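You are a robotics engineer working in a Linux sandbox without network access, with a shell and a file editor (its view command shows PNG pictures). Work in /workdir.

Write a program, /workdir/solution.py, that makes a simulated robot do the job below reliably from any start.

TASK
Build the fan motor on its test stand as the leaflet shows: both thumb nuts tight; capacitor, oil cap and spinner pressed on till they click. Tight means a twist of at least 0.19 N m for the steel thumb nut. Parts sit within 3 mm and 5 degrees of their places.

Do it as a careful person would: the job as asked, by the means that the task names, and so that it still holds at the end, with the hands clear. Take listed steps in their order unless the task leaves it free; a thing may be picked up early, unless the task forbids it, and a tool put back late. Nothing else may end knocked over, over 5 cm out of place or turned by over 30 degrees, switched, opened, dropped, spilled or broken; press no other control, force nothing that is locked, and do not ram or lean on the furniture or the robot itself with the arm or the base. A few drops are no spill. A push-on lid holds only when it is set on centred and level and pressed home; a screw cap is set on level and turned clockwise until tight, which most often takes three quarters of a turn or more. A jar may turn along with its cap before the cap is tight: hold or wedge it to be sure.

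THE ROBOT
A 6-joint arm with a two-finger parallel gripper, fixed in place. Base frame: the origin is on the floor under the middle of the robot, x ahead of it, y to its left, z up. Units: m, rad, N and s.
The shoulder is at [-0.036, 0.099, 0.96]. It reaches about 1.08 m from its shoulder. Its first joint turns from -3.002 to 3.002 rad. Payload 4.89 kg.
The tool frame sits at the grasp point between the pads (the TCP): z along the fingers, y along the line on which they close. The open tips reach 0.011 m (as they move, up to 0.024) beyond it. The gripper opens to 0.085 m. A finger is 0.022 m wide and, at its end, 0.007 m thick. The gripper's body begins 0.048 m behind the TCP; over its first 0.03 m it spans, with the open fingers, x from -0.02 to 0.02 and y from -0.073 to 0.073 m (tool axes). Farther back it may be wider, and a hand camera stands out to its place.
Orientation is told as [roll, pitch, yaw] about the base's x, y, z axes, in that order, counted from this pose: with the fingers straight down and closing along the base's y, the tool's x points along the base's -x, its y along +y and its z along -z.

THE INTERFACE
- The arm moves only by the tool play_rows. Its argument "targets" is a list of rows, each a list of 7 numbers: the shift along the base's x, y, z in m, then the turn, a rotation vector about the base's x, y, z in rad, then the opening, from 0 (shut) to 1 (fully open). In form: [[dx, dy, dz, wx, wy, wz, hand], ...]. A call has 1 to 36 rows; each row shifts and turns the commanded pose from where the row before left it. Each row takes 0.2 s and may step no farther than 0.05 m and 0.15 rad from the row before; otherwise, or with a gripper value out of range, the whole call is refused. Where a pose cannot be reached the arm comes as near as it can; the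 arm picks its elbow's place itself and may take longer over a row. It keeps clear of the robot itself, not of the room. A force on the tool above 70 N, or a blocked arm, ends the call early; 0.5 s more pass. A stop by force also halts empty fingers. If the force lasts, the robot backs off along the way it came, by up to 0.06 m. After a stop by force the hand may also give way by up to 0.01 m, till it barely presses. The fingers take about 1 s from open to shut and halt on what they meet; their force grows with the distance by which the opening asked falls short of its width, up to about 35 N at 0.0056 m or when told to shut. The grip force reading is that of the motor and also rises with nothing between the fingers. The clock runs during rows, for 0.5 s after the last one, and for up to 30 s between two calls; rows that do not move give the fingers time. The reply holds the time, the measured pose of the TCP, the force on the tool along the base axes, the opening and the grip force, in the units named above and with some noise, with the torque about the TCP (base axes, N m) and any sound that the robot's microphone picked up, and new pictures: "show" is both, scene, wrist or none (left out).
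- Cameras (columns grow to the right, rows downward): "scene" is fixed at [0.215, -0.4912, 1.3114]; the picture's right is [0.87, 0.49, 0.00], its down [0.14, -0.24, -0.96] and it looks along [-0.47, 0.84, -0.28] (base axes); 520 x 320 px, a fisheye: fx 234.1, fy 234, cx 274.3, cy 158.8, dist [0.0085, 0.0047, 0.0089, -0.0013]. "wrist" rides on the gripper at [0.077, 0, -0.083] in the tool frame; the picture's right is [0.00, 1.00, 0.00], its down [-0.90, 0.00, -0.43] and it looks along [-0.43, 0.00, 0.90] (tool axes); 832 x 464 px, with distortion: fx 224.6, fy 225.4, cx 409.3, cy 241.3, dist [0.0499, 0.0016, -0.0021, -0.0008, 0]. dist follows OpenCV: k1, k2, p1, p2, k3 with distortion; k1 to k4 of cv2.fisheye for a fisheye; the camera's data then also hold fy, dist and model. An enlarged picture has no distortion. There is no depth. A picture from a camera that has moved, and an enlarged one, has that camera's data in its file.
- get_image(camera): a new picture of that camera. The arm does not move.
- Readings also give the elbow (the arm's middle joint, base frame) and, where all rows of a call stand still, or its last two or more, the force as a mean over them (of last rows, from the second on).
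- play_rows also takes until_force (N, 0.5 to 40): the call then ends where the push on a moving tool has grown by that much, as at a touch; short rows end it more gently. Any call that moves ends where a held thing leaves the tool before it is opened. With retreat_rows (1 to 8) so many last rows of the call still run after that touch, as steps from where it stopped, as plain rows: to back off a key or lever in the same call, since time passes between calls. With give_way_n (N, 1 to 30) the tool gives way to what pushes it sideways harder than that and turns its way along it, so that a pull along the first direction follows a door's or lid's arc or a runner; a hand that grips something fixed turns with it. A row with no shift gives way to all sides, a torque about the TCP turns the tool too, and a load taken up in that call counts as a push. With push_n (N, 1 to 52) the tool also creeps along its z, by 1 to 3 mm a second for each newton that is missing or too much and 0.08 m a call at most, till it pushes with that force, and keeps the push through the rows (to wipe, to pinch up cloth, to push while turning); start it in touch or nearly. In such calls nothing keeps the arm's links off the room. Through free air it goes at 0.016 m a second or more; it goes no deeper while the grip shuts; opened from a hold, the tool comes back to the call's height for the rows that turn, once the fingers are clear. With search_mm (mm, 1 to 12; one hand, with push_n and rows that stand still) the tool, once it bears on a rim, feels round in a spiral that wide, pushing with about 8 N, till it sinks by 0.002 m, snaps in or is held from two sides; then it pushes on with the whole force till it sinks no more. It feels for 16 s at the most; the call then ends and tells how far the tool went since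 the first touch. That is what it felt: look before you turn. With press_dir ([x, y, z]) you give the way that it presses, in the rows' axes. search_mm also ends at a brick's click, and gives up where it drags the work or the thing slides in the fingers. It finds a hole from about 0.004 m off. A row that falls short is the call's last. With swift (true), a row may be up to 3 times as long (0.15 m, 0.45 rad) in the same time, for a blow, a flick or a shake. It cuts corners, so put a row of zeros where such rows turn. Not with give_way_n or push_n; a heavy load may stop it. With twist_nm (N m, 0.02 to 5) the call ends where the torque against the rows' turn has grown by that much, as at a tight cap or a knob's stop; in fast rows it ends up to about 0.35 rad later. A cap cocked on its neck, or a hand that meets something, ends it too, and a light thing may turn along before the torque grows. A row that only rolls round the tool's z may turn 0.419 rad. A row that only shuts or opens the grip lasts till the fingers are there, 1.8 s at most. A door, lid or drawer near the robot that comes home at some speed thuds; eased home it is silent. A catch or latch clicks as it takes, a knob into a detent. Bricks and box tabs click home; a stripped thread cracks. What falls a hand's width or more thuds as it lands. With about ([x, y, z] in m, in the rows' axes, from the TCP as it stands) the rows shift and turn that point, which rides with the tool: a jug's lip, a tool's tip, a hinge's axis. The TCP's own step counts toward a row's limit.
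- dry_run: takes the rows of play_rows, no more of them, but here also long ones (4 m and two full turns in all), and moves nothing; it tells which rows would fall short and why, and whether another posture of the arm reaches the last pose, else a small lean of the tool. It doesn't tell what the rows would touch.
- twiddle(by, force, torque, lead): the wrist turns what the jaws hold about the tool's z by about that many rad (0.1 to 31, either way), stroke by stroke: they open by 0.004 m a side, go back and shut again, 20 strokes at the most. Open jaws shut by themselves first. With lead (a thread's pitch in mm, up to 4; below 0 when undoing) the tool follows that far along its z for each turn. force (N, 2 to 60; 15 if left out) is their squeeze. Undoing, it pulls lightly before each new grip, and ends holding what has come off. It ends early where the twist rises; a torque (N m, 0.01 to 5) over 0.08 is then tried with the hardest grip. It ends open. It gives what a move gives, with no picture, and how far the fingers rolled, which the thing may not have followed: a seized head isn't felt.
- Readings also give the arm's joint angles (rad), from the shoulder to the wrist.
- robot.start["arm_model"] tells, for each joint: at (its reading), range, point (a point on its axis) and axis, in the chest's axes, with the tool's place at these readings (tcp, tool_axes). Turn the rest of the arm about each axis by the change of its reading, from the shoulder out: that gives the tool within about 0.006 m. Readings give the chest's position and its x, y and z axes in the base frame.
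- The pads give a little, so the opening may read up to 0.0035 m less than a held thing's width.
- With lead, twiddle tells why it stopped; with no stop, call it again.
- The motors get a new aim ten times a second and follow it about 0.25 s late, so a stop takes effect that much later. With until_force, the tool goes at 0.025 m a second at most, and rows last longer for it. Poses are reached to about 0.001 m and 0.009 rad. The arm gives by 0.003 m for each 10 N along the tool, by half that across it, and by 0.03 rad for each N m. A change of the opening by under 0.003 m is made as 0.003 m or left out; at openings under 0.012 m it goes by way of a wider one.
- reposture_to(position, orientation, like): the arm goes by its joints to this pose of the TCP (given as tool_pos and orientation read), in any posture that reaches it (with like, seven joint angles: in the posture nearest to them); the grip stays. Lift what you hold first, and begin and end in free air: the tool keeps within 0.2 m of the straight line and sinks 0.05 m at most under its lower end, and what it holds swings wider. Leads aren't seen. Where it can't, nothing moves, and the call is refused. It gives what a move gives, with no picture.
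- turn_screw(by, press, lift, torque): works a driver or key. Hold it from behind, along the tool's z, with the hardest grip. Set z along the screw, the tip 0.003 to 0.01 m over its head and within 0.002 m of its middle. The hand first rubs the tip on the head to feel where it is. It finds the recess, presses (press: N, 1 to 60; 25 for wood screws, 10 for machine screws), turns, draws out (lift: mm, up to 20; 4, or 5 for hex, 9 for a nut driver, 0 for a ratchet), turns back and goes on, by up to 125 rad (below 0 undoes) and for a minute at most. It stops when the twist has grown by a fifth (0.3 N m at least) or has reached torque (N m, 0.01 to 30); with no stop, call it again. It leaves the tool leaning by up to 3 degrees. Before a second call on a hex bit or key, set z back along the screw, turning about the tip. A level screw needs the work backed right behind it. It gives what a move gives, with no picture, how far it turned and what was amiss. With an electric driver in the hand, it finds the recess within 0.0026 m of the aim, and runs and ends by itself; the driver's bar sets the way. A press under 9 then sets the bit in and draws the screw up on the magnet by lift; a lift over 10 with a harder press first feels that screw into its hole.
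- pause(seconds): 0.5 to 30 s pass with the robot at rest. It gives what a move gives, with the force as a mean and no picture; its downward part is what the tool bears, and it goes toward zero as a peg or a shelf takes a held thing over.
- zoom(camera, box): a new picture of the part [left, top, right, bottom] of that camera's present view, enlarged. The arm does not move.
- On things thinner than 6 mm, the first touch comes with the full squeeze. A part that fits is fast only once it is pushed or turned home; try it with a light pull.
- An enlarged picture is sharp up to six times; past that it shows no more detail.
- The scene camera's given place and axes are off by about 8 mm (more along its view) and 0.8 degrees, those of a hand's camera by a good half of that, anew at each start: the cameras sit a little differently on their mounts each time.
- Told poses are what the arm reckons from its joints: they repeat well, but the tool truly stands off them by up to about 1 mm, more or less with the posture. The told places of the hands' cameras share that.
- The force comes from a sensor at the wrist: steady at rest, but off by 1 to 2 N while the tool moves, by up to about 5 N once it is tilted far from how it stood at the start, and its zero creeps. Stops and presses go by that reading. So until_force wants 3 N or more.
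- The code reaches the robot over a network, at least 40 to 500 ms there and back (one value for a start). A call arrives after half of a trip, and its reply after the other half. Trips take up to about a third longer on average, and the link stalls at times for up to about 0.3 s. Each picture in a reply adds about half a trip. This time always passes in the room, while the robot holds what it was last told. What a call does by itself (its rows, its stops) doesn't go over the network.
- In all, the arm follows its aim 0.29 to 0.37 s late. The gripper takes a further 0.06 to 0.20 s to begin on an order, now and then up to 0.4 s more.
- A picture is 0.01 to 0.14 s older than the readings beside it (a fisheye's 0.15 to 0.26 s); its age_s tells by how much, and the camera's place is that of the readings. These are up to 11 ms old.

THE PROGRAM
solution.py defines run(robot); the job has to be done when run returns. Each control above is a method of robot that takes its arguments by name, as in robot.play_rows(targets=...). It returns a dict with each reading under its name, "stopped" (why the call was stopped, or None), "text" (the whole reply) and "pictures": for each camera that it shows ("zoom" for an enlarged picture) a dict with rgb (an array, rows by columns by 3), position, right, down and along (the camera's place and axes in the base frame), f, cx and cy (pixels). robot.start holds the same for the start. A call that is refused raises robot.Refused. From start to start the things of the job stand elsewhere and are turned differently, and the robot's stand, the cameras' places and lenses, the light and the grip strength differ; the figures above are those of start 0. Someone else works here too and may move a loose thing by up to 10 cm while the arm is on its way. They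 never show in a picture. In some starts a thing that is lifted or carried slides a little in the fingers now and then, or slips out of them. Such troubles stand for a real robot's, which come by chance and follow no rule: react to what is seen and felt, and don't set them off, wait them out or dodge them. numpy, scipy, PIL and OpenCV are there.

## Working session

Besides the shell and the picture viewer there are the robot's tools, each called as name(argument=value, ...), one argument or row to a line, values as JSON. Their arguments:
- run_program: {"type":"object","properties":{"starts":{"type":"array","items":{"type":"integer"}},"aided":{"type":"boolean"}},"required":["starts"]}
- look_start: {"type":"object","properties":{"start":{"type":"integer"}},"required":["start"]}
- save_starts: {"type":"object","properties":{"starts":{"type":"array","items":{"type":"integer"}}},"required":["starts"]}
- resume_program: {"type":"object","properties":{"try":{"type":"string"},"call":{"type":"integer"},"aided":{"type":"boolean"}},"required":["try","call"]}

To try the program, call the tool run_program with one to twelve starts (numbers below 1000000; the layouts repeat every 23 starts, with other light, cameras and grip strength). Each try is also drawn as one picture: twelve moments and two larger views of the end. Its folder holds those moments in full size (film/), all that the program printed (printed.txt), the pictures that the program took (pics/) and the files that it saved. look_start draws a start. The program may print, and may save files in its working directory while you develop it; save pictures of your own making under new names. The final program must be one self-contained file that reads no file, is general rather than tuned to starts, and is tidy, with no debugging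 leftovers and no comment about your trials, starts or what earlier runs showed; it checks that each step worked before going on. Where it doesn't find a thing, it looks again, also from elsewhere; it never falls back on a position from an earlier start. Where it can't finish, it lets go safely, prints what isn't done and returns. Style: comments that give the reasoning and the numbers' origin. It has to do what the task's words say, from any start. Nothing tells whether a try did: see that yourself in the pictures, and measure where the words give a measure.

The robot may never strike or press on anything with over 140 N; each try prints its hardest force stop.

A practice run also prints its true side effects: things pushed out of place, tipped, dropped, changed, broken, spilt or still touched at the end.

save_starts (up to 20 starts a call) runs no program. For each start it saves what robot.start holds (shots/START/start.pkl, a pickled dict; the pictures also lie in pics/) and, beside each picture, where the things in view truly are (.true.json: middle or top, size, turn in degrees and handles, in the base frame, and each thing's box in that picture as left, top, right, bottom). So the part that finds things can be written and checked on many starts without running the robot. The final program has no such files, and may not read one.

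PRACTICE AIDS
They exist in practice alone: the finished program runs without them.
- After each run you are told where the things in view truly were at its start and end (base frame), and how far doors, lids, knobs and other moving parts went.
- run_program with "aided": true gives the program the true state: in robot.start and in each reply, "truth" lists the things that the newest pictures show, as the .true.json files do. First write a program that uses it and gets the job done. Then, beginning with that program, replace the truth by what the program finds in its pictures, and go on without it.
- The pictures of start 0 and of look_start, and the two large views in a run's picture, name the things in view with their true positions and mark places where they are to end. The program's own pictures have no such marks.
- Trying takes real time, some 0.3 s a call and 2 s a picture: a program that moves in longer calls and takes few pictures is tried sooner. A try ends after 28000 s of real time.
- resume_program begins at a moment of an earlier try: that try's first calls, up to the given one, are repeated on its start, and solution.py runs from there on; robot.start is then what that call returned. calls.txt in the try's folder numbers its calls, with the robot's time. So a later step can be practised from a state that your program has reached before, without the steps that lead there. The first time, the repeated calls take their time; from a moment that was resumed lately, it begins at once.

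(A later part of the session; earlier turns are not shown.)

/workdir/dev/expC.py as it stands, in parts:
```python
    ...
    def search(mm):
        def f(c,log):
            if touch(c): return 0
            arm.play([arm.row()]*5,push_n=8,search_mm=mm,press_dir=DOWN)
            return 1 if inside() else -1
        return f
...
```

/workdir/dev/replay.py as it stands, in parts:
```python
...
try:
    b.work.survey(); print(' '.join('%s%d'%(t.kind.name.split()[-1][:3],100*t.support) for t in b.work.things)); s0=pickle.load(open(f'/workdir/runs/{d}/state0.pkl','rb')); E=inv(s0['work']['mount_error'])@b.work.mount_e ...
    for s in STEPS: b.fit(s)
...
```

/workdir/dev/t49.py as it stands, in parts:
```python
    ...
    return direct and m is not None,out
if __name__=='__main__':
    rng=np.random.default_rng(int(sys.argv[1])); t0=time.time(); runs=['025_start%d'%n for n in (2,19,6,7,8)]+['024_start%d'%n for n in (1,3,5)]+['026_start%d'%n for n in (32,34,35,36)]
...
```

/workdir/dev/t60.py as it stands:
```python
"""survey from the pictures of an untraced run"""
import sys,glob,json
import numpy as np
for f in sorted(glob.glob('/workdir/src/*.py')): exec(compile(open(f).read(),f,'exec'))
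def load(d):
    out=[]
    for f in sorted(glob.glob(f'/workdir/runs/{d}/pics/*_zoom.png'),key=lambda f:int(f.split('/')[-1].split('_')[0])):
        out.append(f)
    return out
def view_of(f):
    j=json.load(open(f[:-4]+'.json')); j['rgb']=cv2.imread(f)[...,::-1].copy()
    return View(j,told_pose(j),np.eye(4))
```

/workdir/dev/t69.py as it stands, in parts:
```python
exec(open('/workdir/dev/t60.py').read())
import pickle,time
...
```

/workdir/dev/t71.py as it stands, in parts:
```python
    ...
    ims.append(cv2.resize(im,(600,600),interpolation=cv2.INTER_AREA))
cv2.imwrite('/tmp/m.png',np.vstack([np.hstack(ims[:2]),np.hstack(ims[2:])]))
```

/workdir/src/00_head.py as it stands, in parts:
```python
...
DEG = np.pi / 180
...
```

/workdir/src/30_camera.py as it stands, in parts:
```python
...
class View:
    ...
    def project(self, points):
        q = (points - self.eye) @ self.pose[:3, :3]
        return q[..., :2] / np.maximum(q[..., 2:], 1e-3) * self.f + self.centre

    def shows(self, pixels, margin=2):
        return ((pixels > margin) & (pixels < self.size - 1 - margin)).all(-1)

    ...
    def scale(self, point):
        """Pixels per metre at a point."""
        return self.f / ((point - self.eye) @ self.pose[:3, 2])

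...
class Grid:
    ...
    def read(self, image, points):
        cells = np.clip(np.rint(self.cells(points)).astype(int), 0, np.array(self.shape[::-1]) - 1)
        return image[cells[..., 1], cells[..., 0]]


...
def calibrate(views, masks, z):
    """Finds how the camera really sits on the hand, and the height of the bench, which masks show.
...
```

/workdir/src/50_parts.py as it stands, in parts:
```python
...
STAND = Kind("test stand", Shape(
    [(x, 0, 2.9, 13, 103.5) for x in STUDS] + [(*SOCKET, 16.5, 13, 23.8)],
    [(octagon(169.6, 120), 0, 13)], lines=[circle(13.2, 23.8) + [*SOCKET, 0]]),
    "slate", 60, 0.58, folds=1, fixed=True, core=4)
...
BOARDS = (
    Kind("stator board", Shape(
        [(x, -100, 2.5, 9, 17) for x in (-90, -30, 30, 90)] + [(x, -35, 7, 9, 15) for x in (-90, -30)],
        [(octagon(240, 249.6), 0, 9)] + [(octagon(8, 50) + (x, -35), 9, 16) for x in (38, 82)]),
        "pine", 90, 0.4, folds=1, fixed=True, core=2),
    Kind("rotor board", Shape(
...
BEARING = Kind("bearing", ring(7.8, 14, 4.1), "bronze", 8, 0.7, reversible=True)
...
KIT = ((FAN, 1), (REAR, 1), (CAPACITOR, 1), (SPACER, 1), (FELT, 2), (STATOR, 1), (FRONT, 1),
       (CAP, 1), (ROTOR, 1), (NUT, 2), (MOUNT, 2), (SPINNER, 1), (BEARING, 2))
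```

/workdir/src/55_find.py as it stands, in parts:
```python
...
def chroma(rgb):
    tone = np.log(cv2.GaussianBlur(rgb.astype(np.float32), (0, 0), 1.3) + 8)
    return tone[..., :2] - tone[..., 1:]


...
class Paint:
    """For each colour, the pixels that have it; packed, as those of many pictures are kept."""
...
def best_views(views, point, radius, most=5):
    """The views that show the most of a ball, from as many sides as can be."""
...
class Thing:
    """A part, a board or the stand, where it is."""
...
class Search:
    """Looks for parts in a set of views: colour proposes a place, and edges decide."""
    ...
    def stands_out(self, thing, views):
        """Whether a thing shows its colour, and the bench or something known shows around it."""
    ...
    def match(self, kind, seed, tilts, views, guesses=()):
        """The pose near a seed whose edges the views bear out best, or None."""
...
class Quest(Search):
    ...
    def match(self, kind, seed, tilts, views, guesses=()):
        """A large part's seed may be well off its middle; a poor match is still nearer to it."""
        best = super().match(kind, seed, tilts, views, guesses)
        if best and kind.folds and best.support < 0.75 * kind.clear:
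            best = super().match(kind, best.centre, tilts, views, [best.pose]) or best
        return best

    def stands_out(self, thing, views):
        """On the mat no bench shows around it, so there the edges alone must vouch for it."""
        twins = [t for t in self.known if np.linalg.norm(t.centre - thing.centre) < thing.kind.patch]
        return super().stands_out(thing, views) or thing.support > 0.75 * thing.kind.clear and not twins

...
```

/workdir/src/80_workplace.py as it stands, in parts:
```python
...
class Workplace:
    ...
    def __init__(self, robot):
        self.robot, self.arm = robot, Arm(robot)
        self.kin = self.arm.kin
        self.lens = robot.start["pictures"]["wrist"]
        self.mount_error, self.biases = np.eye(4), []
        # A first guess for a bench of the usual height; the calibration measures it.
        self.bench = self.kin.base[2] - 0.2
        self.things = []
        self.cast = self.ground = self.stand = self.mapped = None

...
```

```bash
cd /workdir; cat > dev/t72.py <<'E'
exec(open('/workdir/dev/t60.py').read())
import pickle
def crops(d,p,lo,hi,r,most=6):
    out=[]
    for f in load(d):
        n=int(f.split('/')[-1].split('_')[0])
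        if not lo<=n<=hi: continue
        v=view_of(f); st=pickle.load(open(f'/workdir/runs/{d}/state0.pkl','rb')); v.pose=v.told@st['work']['mount_error']
        u=v.project(p)
        if v.shows(u,25) and v.scale(p)>0:
            s=int(2*r*v.scale(p)); im=cv2.resize(cv2.getRectSubPix(v.rgb[...,::-1].copy(),(s,s),tuple(map(float,u))),(210,210),interpolation=cv2.INTER_CUBIC)
            out.append(cv2.putText(im,str(n),(3,14),0,.5,(0,255,0),1))
    out=out[:most]
    return np.hstack(out+[np.zeros((210,210,3),np.uint8)]*(most-len(out)))
if __name__=='__main__':
    cv2.imwrite('/tmp/m.png',np.vstack([crops('040_start2106',np.array([.392,.81,.768]),3,50,.05),crops('040_start2106',np.array([.392,.81,.768]),116,215,.05),crops('040_start1017',np.array([.55,.785,.78]),3,50,.09),crops('040_start1017',np.array([.55,.785,.78]),51,500,.09)]))
E
python3 dev/t72.py; head -24 runs/040_start1017/trace.txt | grep "silver\|#"; ./tr.sh 040_start1017 -1 -1; grep -n "clear\|Kind(" src/50_parts.py
```

```text
  #50 survey bench 0.7599 cast [0.23 0.23]
     silver bracket s0.41 [538.13 754.18 766.74] tilt58.6 yaw143.5 cpu109
  #56 confirm silver bracket True s0.48 [551.09 745.1  768.4 ] tilt61.5 yaw145.0 | true d[-107.9    0.2   -0.8] tilt 54 (est 62) cpu7
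  #62 fit_stand v2 s0.65 [-0.12  0.2  -0.  ] tilt0.0 yaw-0.1 cpu0
 #50 survey bench 0.7599 cast [0.23 0.23]
 #56 confirm silver bracket True s0.48 [551.09 745.1 768.4] tilt61.5 yaw145.0 |[-107.9 0.2 -0.8] tilt 54 (est 62)
13:    clear: the share of its edges that shows at least when it is in plain view.
19:    def __init__(self, name, shape, colour, patch, clear, folds=0, reversible=False, fixed=False,
22:        self.patch, self.clear, self.vague = patch * MM, clear, vague * DEG
67:STAND = Kind("test stand", Shape(
73:    Kind("stator board", Shape(
77:    Kind("rotor board", Shape(
81:CAPACITOR = Kind("capacitor", Shape(
84:MOUNT = Kind("rubber mount", ring(9, 14, 3.4), "grey", 9, 0.7, reversible=True)
85:REAR = Kind("red bracket", bracket(0, (6, 24)), "red", 30, 0.65, folds=2, core=8)
86:BEARING = Kind("bearing", ring(7.8, 14, 4.1), "bronze", 8, 0.7, reversible=True)
87:FELT = Kind("felt ring", ring(14, 7, 8.1), "white", 14, 0.8, reversible=True)
88:STATOR = Kind("stator", Shape(
92:ROTOR = Kind("rotor", Shape(
95:SPACER = Kind("spacer", ring(7.1, 11, 4.2), "yellow", 8, 0.7, reversible=True)
96:FRONT = Kind("silver bracket", bracket(15, (0, 15)), "grey", 30, 0.62, folds=2, core=16)
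97:NUT = Kind("thumb nut", Shape(
100:CAP = Kind("oil cap", Shape(
102:FAN = Kind("fan blade", Shape(
105:SPINNER = Kind("spinner", Shape(
```

View /tmp/m.png

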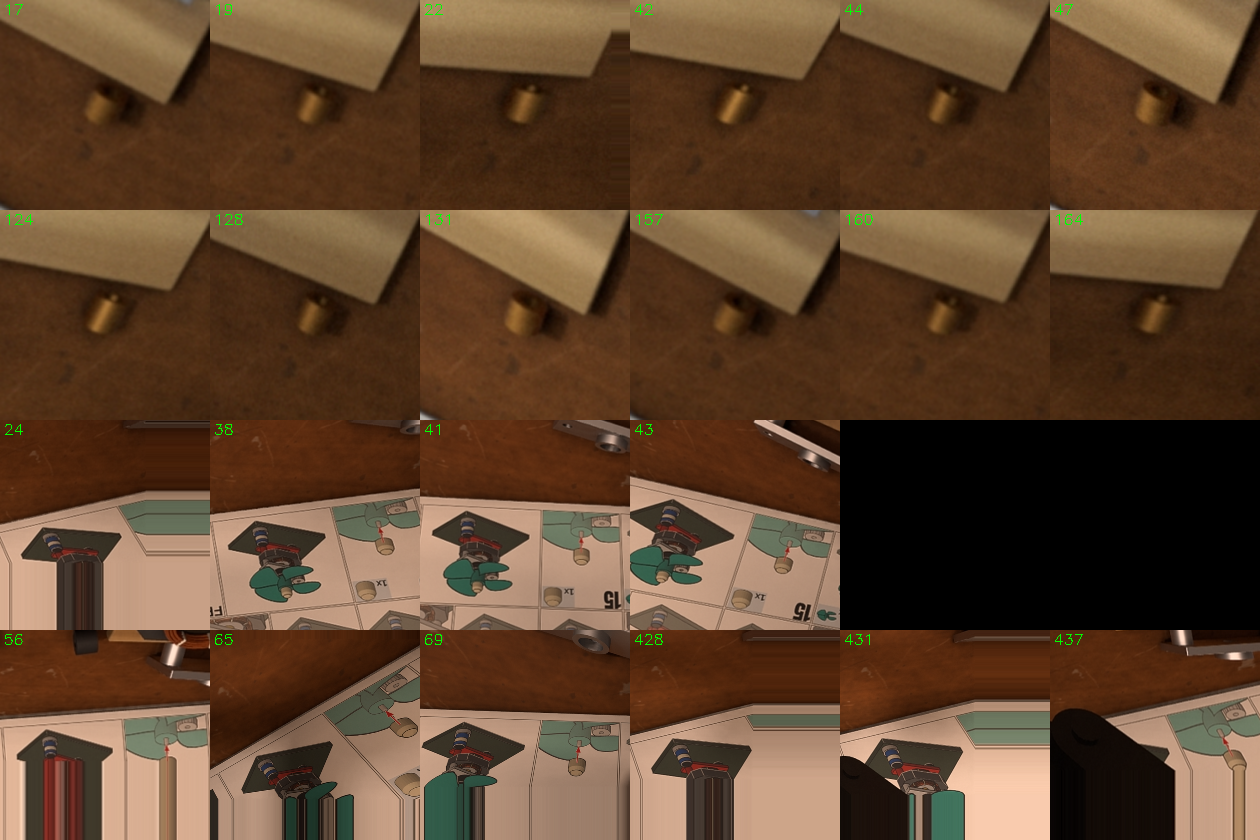

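```bash
cd /workdir && cat > dev/t73.py <<'E'
exec(open('/workdir/dev/t60.py').read())
import pickle
np.set_printoptions(precision=3,suppress=True,linewidth=160)
d='040_start2106'; st=pickle.load(open(f'/workdir/runs/{d}/state0.pkl','rb')); W=st['work']
K={k.name:k for k in (STAND,*BOARDS,*(k for k,_ in KIT))}
known=[Thing(K[n],T,s) for n,T,s,f in st['things']]
print(' '.join('%s%d'%(t.kind.name.split()[-1][:3],100*t.support) for t in known))
fs=load(d); views=[view_of(f) for f in fs[1:25]]
me,bench=calibrate(views,[Paint(v.rgb,W['cast'])['bench'] for v in views],.76)
s=Search(views,bench,W['cast'],known); p=np.array([.392,.81,.768])
seeds=s.seeds(BEARING); print(np.array(seeds[:8]))
vs=best_views(views,p,BEARING.patch)
for seed in [p]+[x for x in seeds if np.linalg.norm(x-p)<.02]:
  for tilts in BEARING.tilts:
    t=s.match(BEARING,seed,tilts,vs); print(tilts,t and (t.centre,t.tilt/DEG,t.support,s.stands_out(t,vs)))
for v in vs:
    print([ (chroma(v.rgb)[tuple(v.project(q).astype(int)[::-1])]-W['cast']) for q in (p,p+[.003,0,.004],p+[-.003,0,.004],p+[.03,.02,-.008])])
E
export OMP_NUM_THREADS=1 OPENBLAS_NUM_THREADS=1; python3 dev/t73.py; cat src/40_shape.py | sed -n '/^def visible_edges/,$p'
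```

```text
sta71 boa53 boa54 bla79 bra71 cap67 spa76 rin87 rin84 sta62 cap79 rot53 nut82 nut76 mou79 mou79 bea77 spi72 bra67
[[0.392 0.81  0.768]
 [0.37  0.794 0.812]
 [0.382 0.946 0.792]
 [0.386 0.928 0.808]
 [0.378 0.958 0.78 ]
 [0.376 0.972 0.768]
 [0.39  0.91  0.824]
 [0.998 0.388 0.824]]
[[0.    0.   ]
 [0.    3.142]] (array([0.386, 0.804, 0.768]), np.float64(67.29904496793121), np.float64(0.3572571228843289), np.True_)
[[0.    0.   ]
 [0.    3.142]] (array([0.386, 0.805, 0.769]), np.float64(67.22162741997194), np.float64(0.35546732571273176), np.True_)
[array([0.341, 0.655]), array([0.331, 0.612]), array([0.378, 0.664]), array([0.427, 0.551])]
[array([0.336, 0.594]), array([0.336, 0.628]), array([0.342, 0.683]), array([0.452, 0.599])]
[array([0.335, 0.632]), array([0.326, 0.63 ]), array([0.375, 0.687]), array([0.433, 0.522])]
[array([0.307, 0.616]), array([0.303, 0.587]), array([0.361, 0.688]), array([0.463, 0.555])]
[array([0.339, 0.639]), array([0.34 , 0.636]), array([0.364, 0.705]), array([0.441, 0.507])]
def visible_edges(view, shape, T, screens=()):
    """The edges that a view shows, in the shape's own frame."""
    points, along = shape.edges(at(inv(T), view.eye))
    shown = along.any(1) & view.shows(view.project(apply(T, points)), -10)
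    if shown.any():
        shown[shown] = ~hidden(view, apply(T, points[shown]), screens)
    return points[shown], along[shown]


def outline_in(view, T, points, along):
    """Edges in a view: their points, pixels, normals and lengths in pixels."""
    pixels = view.project(apply(T, points))
    run = (view.project(apply(T, points + 0.01 * along)) - pixels) * 100
    length = np.linalg.norm(run, axis=-1) * view.shows(pixels)
    return apply(T, points), pixels, unit(run[..., ::-1] * [-1, 1]), length


def nearest_edge(view, pixels, normals, reach):
    """Along each normal: how many pixels off the likeliest edge lies, and how clear it is (0..1)."""
    offsets = np.arange(-reach - 2, reach + 3.0)
    line = pixels[:, None] + offsets[:, None] * normals[:, None]
    left, middle, right = (sample(view.tone, line + k * normals[:, None, ::-1] * [-1, 1])
                           for k in (-2, 0, 2))
    tone = (left + middle + right) / 3
    across = np.linalg.norm(tone[:, 3:-1] - tone[:, 1:-3], axis=2)
    along = np.linalg.norm((right - left)[:, 2:-2], axis=2) / 2
    # Grain makes steps of up to 0.025; an edge more than some 25 degrees askew is another one.
    clear = np.clip((across - 0.025) / 0.1, 0, 1) * np.clip(2.5 - 4 * along / (across + 1e-6), 0, 1)
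    # The edge's place is read on the plain scale; the logarithm would draw it to the dark side.
    slope = np.linalg.norm(np.exp(tone[:, 2:]) - np.exp(tone[:, :-2]), axis=2)
    clear *= (slope[:, 1:-1] >= slope[:, :-2]) & (slope[:, 1:-1] > slope[:, 2:])
    best = (clear * np.exp(-(offsets[2:-2] / reach) ** 2)).argmax(1)
    rows = np.arange(len(best))
    fine = peak_offset(*(slope[rows, best + k] for k in range(3)))
    return best - reach + np.clip(fine, -0.5, 0.5), clear[rows, best]


def fit_edges(shape, T, views, reach=3 * MM, stiffness=None, screens=(), rounds=7):
    """Draws a pose onto the edges in the views; returns it with the edges' support.

    stiffness holds the pose to its start: one over the expected error, for three shifts and
    three turns in the base frame. screens are (shape, pose) pairs that may hide it.
    The support is the share of its edges that the views bear out.
    """
    hold = np.diag([1 / 0.03] * 3 + [1 / 0.5] * 3) if stiffness is None else stiffness
    hold = hold.T @ hold
    moved = np.zeros(6)
    for k, band in enumerate(np.r_[np.geomspace(reach, 0.5 * MM, rounds - 1), 0.5 * MM]):
        if k % 4 == 0:
            edges = [visible_edges(view, shape, T, screens) for view in views]
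        centre = at(T, shape.middle)
        terms, found, total = [], 0.0, 0.0
        for view, shown in zip(views, edges):
            if len(shown[0]) < 8:
                continue
            outline = outline_in(view, T, *shown)
            points, pixels, normals, length = (v[outline[3] > 0.3] for v in outline)
            if len(points) < 8:
                continue
            scale = view.scale(centre)
            width = max(band * scale, 2.0)
            off, clear = nearest_edge(view, pixels, normals, int(np.ceil(width)))
            flat = (pixels - view.centre) / view.f
            pull = np.c_[normals, -dot(normals, flat)] @ view.pose[:3, :3].T * view.scale(points)[:, None]
            terms.append((np.c_[pull, np.cross(points - centre, pull)], off, clear * length, width, scale))
            found += np.sum(length / scale * clear * np.exp(-(off / (0.6 * width)) ** 2))
            total += np.sum(length / scale)
        step = np.zeros(6)
        for _ in range(4):
            H, g = hold.copy(), -hold @ moved
            for J, off, weight, width, scale in terms:
                # Each edge point counts as good to 0.5 mm for each millimetre of its length.
                w = weight / (1 + ((off - J @ step) / (0.35 * width)) ** 2) / scale ** 3 / (0.5 * MM) ** 2 / MM
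                H += (J.T * w) @ J
                g += (J.T * w) @ off
            step = np.linalg.solve(H, g)
        moved += step
        T = pose(turn(step[3:]), centre + step[:3]) @ shift(*-centre) @ T
    # A few stray edges must not vouch for a thing that is all but hidden.
    return T, found / max(total, 0.035 * len(views))


def play_of(shape, T, pivot, shifts, turns):
    """The stiffness for fit_edges of a pose that may be off by these shifts, and by these
    rotation vectors about a pivot, and hardly in any other way."""
    lever = at(T, shape.middle) - pivot
    moves = np.array([[*s, 0, 0, 0] for s in shifts] + [[*np.cross(t, lever), *t] for t in turns])
    return np.linalg.inv(np.linalg.cholesky(moves.T @ moves + np.diag([0.1 * MM] * 3 + [0.002] * 3) ** 2))


def edge_responses(view, centre, cell, half):
    """Around a point, at one pixel to the cell: how clearly an edge runs each of eight ways."""
    k = 1 / (cell * view.scale(centre))
    corner = view.project(centre) - half / k
    tone = cv2.GaussianBlur(view.tone, (0, 0), 0.4 / k) if k < 0.7 else view.tone
    tone = cv2.warpAffine(tone, k * np.c_[np.eye(2), -corner], (2 * half + 1,) * 2,
                          borderMode=cv2.BORDER_REPLICATE)
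    gx, gy = (cv2.Sobel(tone, cv2.CV_32F, *d) / 4 for d in ((1, 0), (0, 1)))
    xx, xy, yy = dot(gx, gx), dot(gx, gy), dot(gy, gy)
    clear = np.clip((np.sqrt(xx + yy) - 0.04) / 0.14, 0, 1)
    maps = []
    for c, s, _ in heading(np.arange(8) * np.pi / 8):
        share = (c * c * xx + 2 * c * s * xy + s * s * yy) / (xx + yy + 1e-9)
        found = np.float32(clear * share ** 6)
        maps.append(0.4 * found + 0.6 * cv2.dilate(found, np.ones((3, 3))))
    return np.uint8(255 * np.array(maps)), corner, k


def scan(shape, turns, core, centre, span, views, keep=4, floor=-np.inf):
    """Tries a shape in all these turns, with its core anywhere within span of a centre and
    nothing of it well below a floor."""
    cell = np.clip(shape.radius / 18, 0.8 * MM, 3 * MM)
    steps = int(np.ceil(span / cell))
    offsets = cell * np.mgrid[(slice(-steps, steps + 1),) * 3].reshape(3, -1).T
    offsets = offsets[np.linalg.norm(offsets, axis=1) <= 1.05 * steps * cell]
    poses = pose(turns, centre - turns @ core)
    reach, place, best = steps + 2, [], []
    half = int(1.3 * (shape.radius + np.linalg.norm(core - shape.middle)) / cell) + reach
    responses = [edge_responses(view, centre, cell, half) for view in views]
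    for lot in np.array_split(poses, len(poses) // 100 + 1):
        scores = np.zeros((len(lot), len(offsets)), np.float32)
        for view, (maps, corner, k) in zip(views, responses):
            patches = np.lib.stride_tricks.sliding_window_view(maps, (2 * reach + 1,) * 2, (1, 2))
            moves = (view.project(centre + offsets) - view.project(centre)) * k
            du, dv = np.clip(np.rint(moves).astype(int) + reach, 0, 2 * reach).T
            _, pixels, normals, length = outline_in(view, lot, *shape.edges(at(inv(lot), view.eye)))
            # Each outline is thinned to 64 points, evenly by length.
            run = np.cumsum(length, axis=1)
            picks = (run[:, None] < run[:, -1:, None] * (np.arange(64)[:, None] + 0.5) / 64).sum(2)
            pixels, normals = (np.take_along_axis(v, picks[..., None], 1) for v in (pixels, normals))
            way = np.rint(np.arctan2(normals[..., 1], normals[..., 0]) * 8 / np.pi).astype(int) % 8
            u, v = np.clip(np.rint((pixels - corner) * k).astype(int) - reach, 0, 2 * (half - reach)).T
            share = patches[way, v.T, u.T].sum(1, dtype=np.uint16)[:, dv, du] / (64 * 255)
            scores += (share - 0.25) * np.sqrt(run[:, -1:] * k)
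        lowest = (lot[:, 2, :3] @ shape.sparse.T).min(1) + lot[:, 2, 3]
        scores[lowest[:, None] + offsets[:, 2] < floor - 2 * MM - shape.radius / 12] = -np.inf
        place.append(scores.argmax(1))
        best.append(scores.max(1))
    place, best = np.concatenate(place), np.concatenate(best)
    poses[:, :3, 3] += offsets[place]
    probes = apply(poses, shape.middle + shape.radius * np.array([[0, 0, 0], [1, 0, 0], [0, 0, 1]]))
    chosen = []
    while len(chosen) < keep and np.isfinite(best).any():
        chosen.append(best.argmax())
        best[np.linalg.norm(probes - probes[chosen[-1]], axis=2).max(1) < min(0.4 * shape.radius, 0.01)] = -np.inf
    return poses[chosen]
```

```bash
cd /workdir && cat > dev/t74.py <<'E'
import glob,re,collections,numpy as np
clear={'capacitor':None}
for f in sorted(glob.glob('/workdir/src/*.py')): exec(compile(open(f).read(),f,'exec'))
C={k.name:k.clear for k,_ in KIT}; T=collections.defaultdict(list); F=[]
for f in sorted(glob.glob('/workdir/runs/0[2-4]*/trace.txt')):
    if int(f.split('/')[-2][:3])<23: continue
    for l in open(f):
        m=re.search(r'confirm (.*) True s([\d.]+) .*true d\[(.*?)\] tilt (\S+)',l)
        if m:
            d=np.linalg.norm([float(x) for x in m[3].split()]); r=float(m[2])/C[m[1]]
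            (T[m[1]].append((round(r,2),f.split('/')[-2][4:]+'/'+m[4])) if d<12 else F.append((f.split('/')[-2],m[1],round(r,2),round(d))))
for k,v in T.items(): v.sort(); print(k,len(v),'median',v[len(v)//2][0],v[:5])
print(F)
E
python3 dev/t74.py; sed -n 5,66p src/50_parts.py
```

```text
rubber mount 124 median 1.3 [(0.96, 'start2063/90'), (0.99, 'start2063/90'), (1.01, 'start1005/90'), (1.04, 'start2063/90'), (1.04, 'start2063/90')]
red bracket 61 median 1.15 [(0.92, 'start33/121'), (0.97, 'start33/141'), (0.97, 'start43/18'), (1.0, 'start33/141'), (1.03, 'start29/12')]
bearing 101 median 1.27 [(0.84, 'start8/90'), (0.93, 'start15/0'), (0.93, 'start41/90'), (0.96, 'start36/90'), (0.99, 'start1002/90')]
felt ring 82 median 1.07 [(0.84, 'start2075/0'), (0.84, 'start4/0'), (0.91, 'start43/0'), (0.92, 'start44/0'), (0.94, 'start66/0')]
stator 42 median 1.11 [(0.95, 'start2106/0'), (0.96, 'start0/0'), (0.96, 'start41/17'), (1.0, 'start2129/0'), (1.02, 'start35/0')]
rotor 82 median 0.98 [(0.62, 'start29/94'), (0.7, 'start34/94'), (0.7, 'start44/94'), (0.74, 'start2/90'), (0.79, 'start6/94')]
spacer 52 median 1.27 [(1.06, 'start34/0'), (1.11, 'start29/90'), (1.11, 'start37/90'), (1.11, 'start6/90'), (1.13, 'start29/90')]
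silver bracket 63 median 1.1 [(0.89, 'start39/0'), (0.94, 'start0/0'), (0.94, 'start2075/54'), (0.95, 'start2028/180'), (0.95, 'start2075/0')]
thumb nut 79 median 1.21 [(0.75, 'start32/90'), (0.91, 'start32/90'), (1.01, 'start35/0'), (1.03, 'start7/90'), (1.03, 'start8/0')]
oil cap 37 median 1.17 [(0.92, 'start37/26'), (1.04, 'start7/0'), (1.04, 'start8/0'), (1.07, 'start34/0'), (1.07, 'start44/24')]
fan blade 35 median 1.18 [(1.11, 'start0/1'), (1.11, 'start35/0'), (1.13, 'start45/7'), (1.15, 'start8/0'), (1.16, 'start1/11')]
spinner 12 median 1.16 [(1.03, 'start32/0'), (1.06, 'start2090/0'), (1.11, 'start32/0'), (1.13, 'start45/30'), (1.16, 'start19/0')]
capacitor 9 median 1.05 [(0.81, 'start1007/90'), (0.9, 'start56/90'), (0.94, 'start1023/90'), (1.02, 'start1007/90'), (1.05, 'start56/90')]
[('027_start33', 'red bracket', 0.65, 18), ('028_start40', 'rubber mount', 0.6, 247), ('028_start40', 'rubber mount', 0.66, 747), ('031_start1002', 'silver bracket', 0.84, 188), ('040_start1017', 'silver bracket', 0.77, 108), ('040_start1017', 'silver bracket', 0.76, 106), ('040_start1017', 'silver bracket', 0.58, 90), ('040_start1017', 'silver bracket', 0.73, 79), ('040_start1017', 'silver bracket', 0.71, 79), ('040_start1017', 'silver bracket', 0.71, 79), ('040_start1017', 'silver bracket', 0.71, 85), ('040_start1017', 'silver bracket', 0.71, 87), ('040_start1017', 'silver bracket', 0.73, 85)]
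STUDS = (-36, 36)
SOCKET = (64, -40)


class Kind:
    """A kind of part.

    colour, patch: it shows a patch of this colour and radius (mm) around its core.
    clear: the share of its edges that shows at least when it is in plain view.
    folds: it looks the same after a turn about z by 2 pi / folds (0: by any turn).
    reversible: it may go in either way up. fixed: it stands flat on the bench.
    vague: by how many degrees the pictures may mislead about its tilt.
    """

    def __init__(self, name, shape, colour, patch, clear, folds=0, reversible=False, fixed=False,
                 core=None, vague=2.5):
        self.name, self.shape, self.colour = name, shape, colour
        self.patch, self.clear, self.vague = patch * MM, clear, vague * DEG
        self.folds, self.reversible, self.fixed = folds, reversible, fixed
        self.core = shape.middle if core is None else core * MM * UP
        # Ranges of tilt, in lots; the likelier lots are searched first.
        if fixed:
            lots = [[(0, 0)]]
        elif folds:
            lots = [[(0, 20)], [(20, 60)], [(60, 100)]] + [[(100, 180)]] * (not reversible)
        else:
            lots = [[(0, 0), (0, 180)]]
        self.tilts = [np.array(lot) * DEG for lot in lots]

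    def turns(self, least, most):
        """Rotations that cover all tilts between two angles, finely enough for a scan."""
        fine = np.clip(6 * MM / self.shape.radius, 4 * DEG, 15 * DEG)
        step = 1.8 * fine if self.folds else fine
        most = min(most, 90 * DEG) if self.reversible else most
        axes = [np.cos(tilt) * UP + np.sin(tilt) * heading(azimuth)
                for tilt in np.linspace(least, most, int(np.ceil((most - least) / step)) + 1)
                for azimuth in np.linspace(0, 2 * np.pi, int(2 * np.pi * np.sin(tilt) / step) + 1, False)]
        tilts = swing(UP, np.array(axes) + [1e-6, 0, 0])
        yaws = np.arange(0, 2 * np.pi / self.folds, fine) if self.folds else np.zeros(1)
        return (tilts[:, None] @ spin(yaws)[:, :3, :3]).reshape(-1, 3, 3)


def ring(radius, height, bore):
    return Shape([(0, 0, radius, 0, height)], lines=[circle(bore, 0), circle(bore, height)])


def bracket(plate, posts):
    """A plate 6 thick with a bearing seat on top and a post round each hole."""
    seat = plate + 12
    return Shape([(x, 0, 7, *posts) for x in STUDS] + [(0, 0, 12, plate + 6, seat)],
                 [(octagon(88, 36), plate, plate + 6)],
                 lines=[circle(3.45, z, x) for x in STUDS for z in (0, max(posts[1], plate + 6))]
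                 + [circle(8.05, seat), circle(4.7, plate)])


def blade(quarter):
    edge = np.array([(13, 5.6, 5.3), (30, 20.4, 5.7), (47, 34.4, 6.8), (59, 37.2, 7.3),
                     (69.3, 27.6, 4.7), (74.2, 15, 2.5)])
    rim = np.vstack([edge[:1], edge * [1, -1, -1], [(76, 0, 0)], edge[::-1]]) + 10.5 * UP
    return apply(spin(quarter * np.pi / 2), rim)
```

```bash
cd /workdir && wc -l src/* && cat build.sh
```

```text
    28 src/00_head.py
    74 src/10_geom.py
   155 src/20_arm.py
   180 src/30_camera.py
   287 src/40_shape.py
   113 src/50_parts.py
   359 src/55_find.py
   335 src/60_room.py
    42 src/70_steps.py
   266 src/80_workplace.py
   148 src/85_carry.py
   323 src/90_build.py
  2310 total
#!/bin/bash
# usage: build.sh [extra dev files]
cd /workdir; cat src/*.py "$@" > solution.py
```

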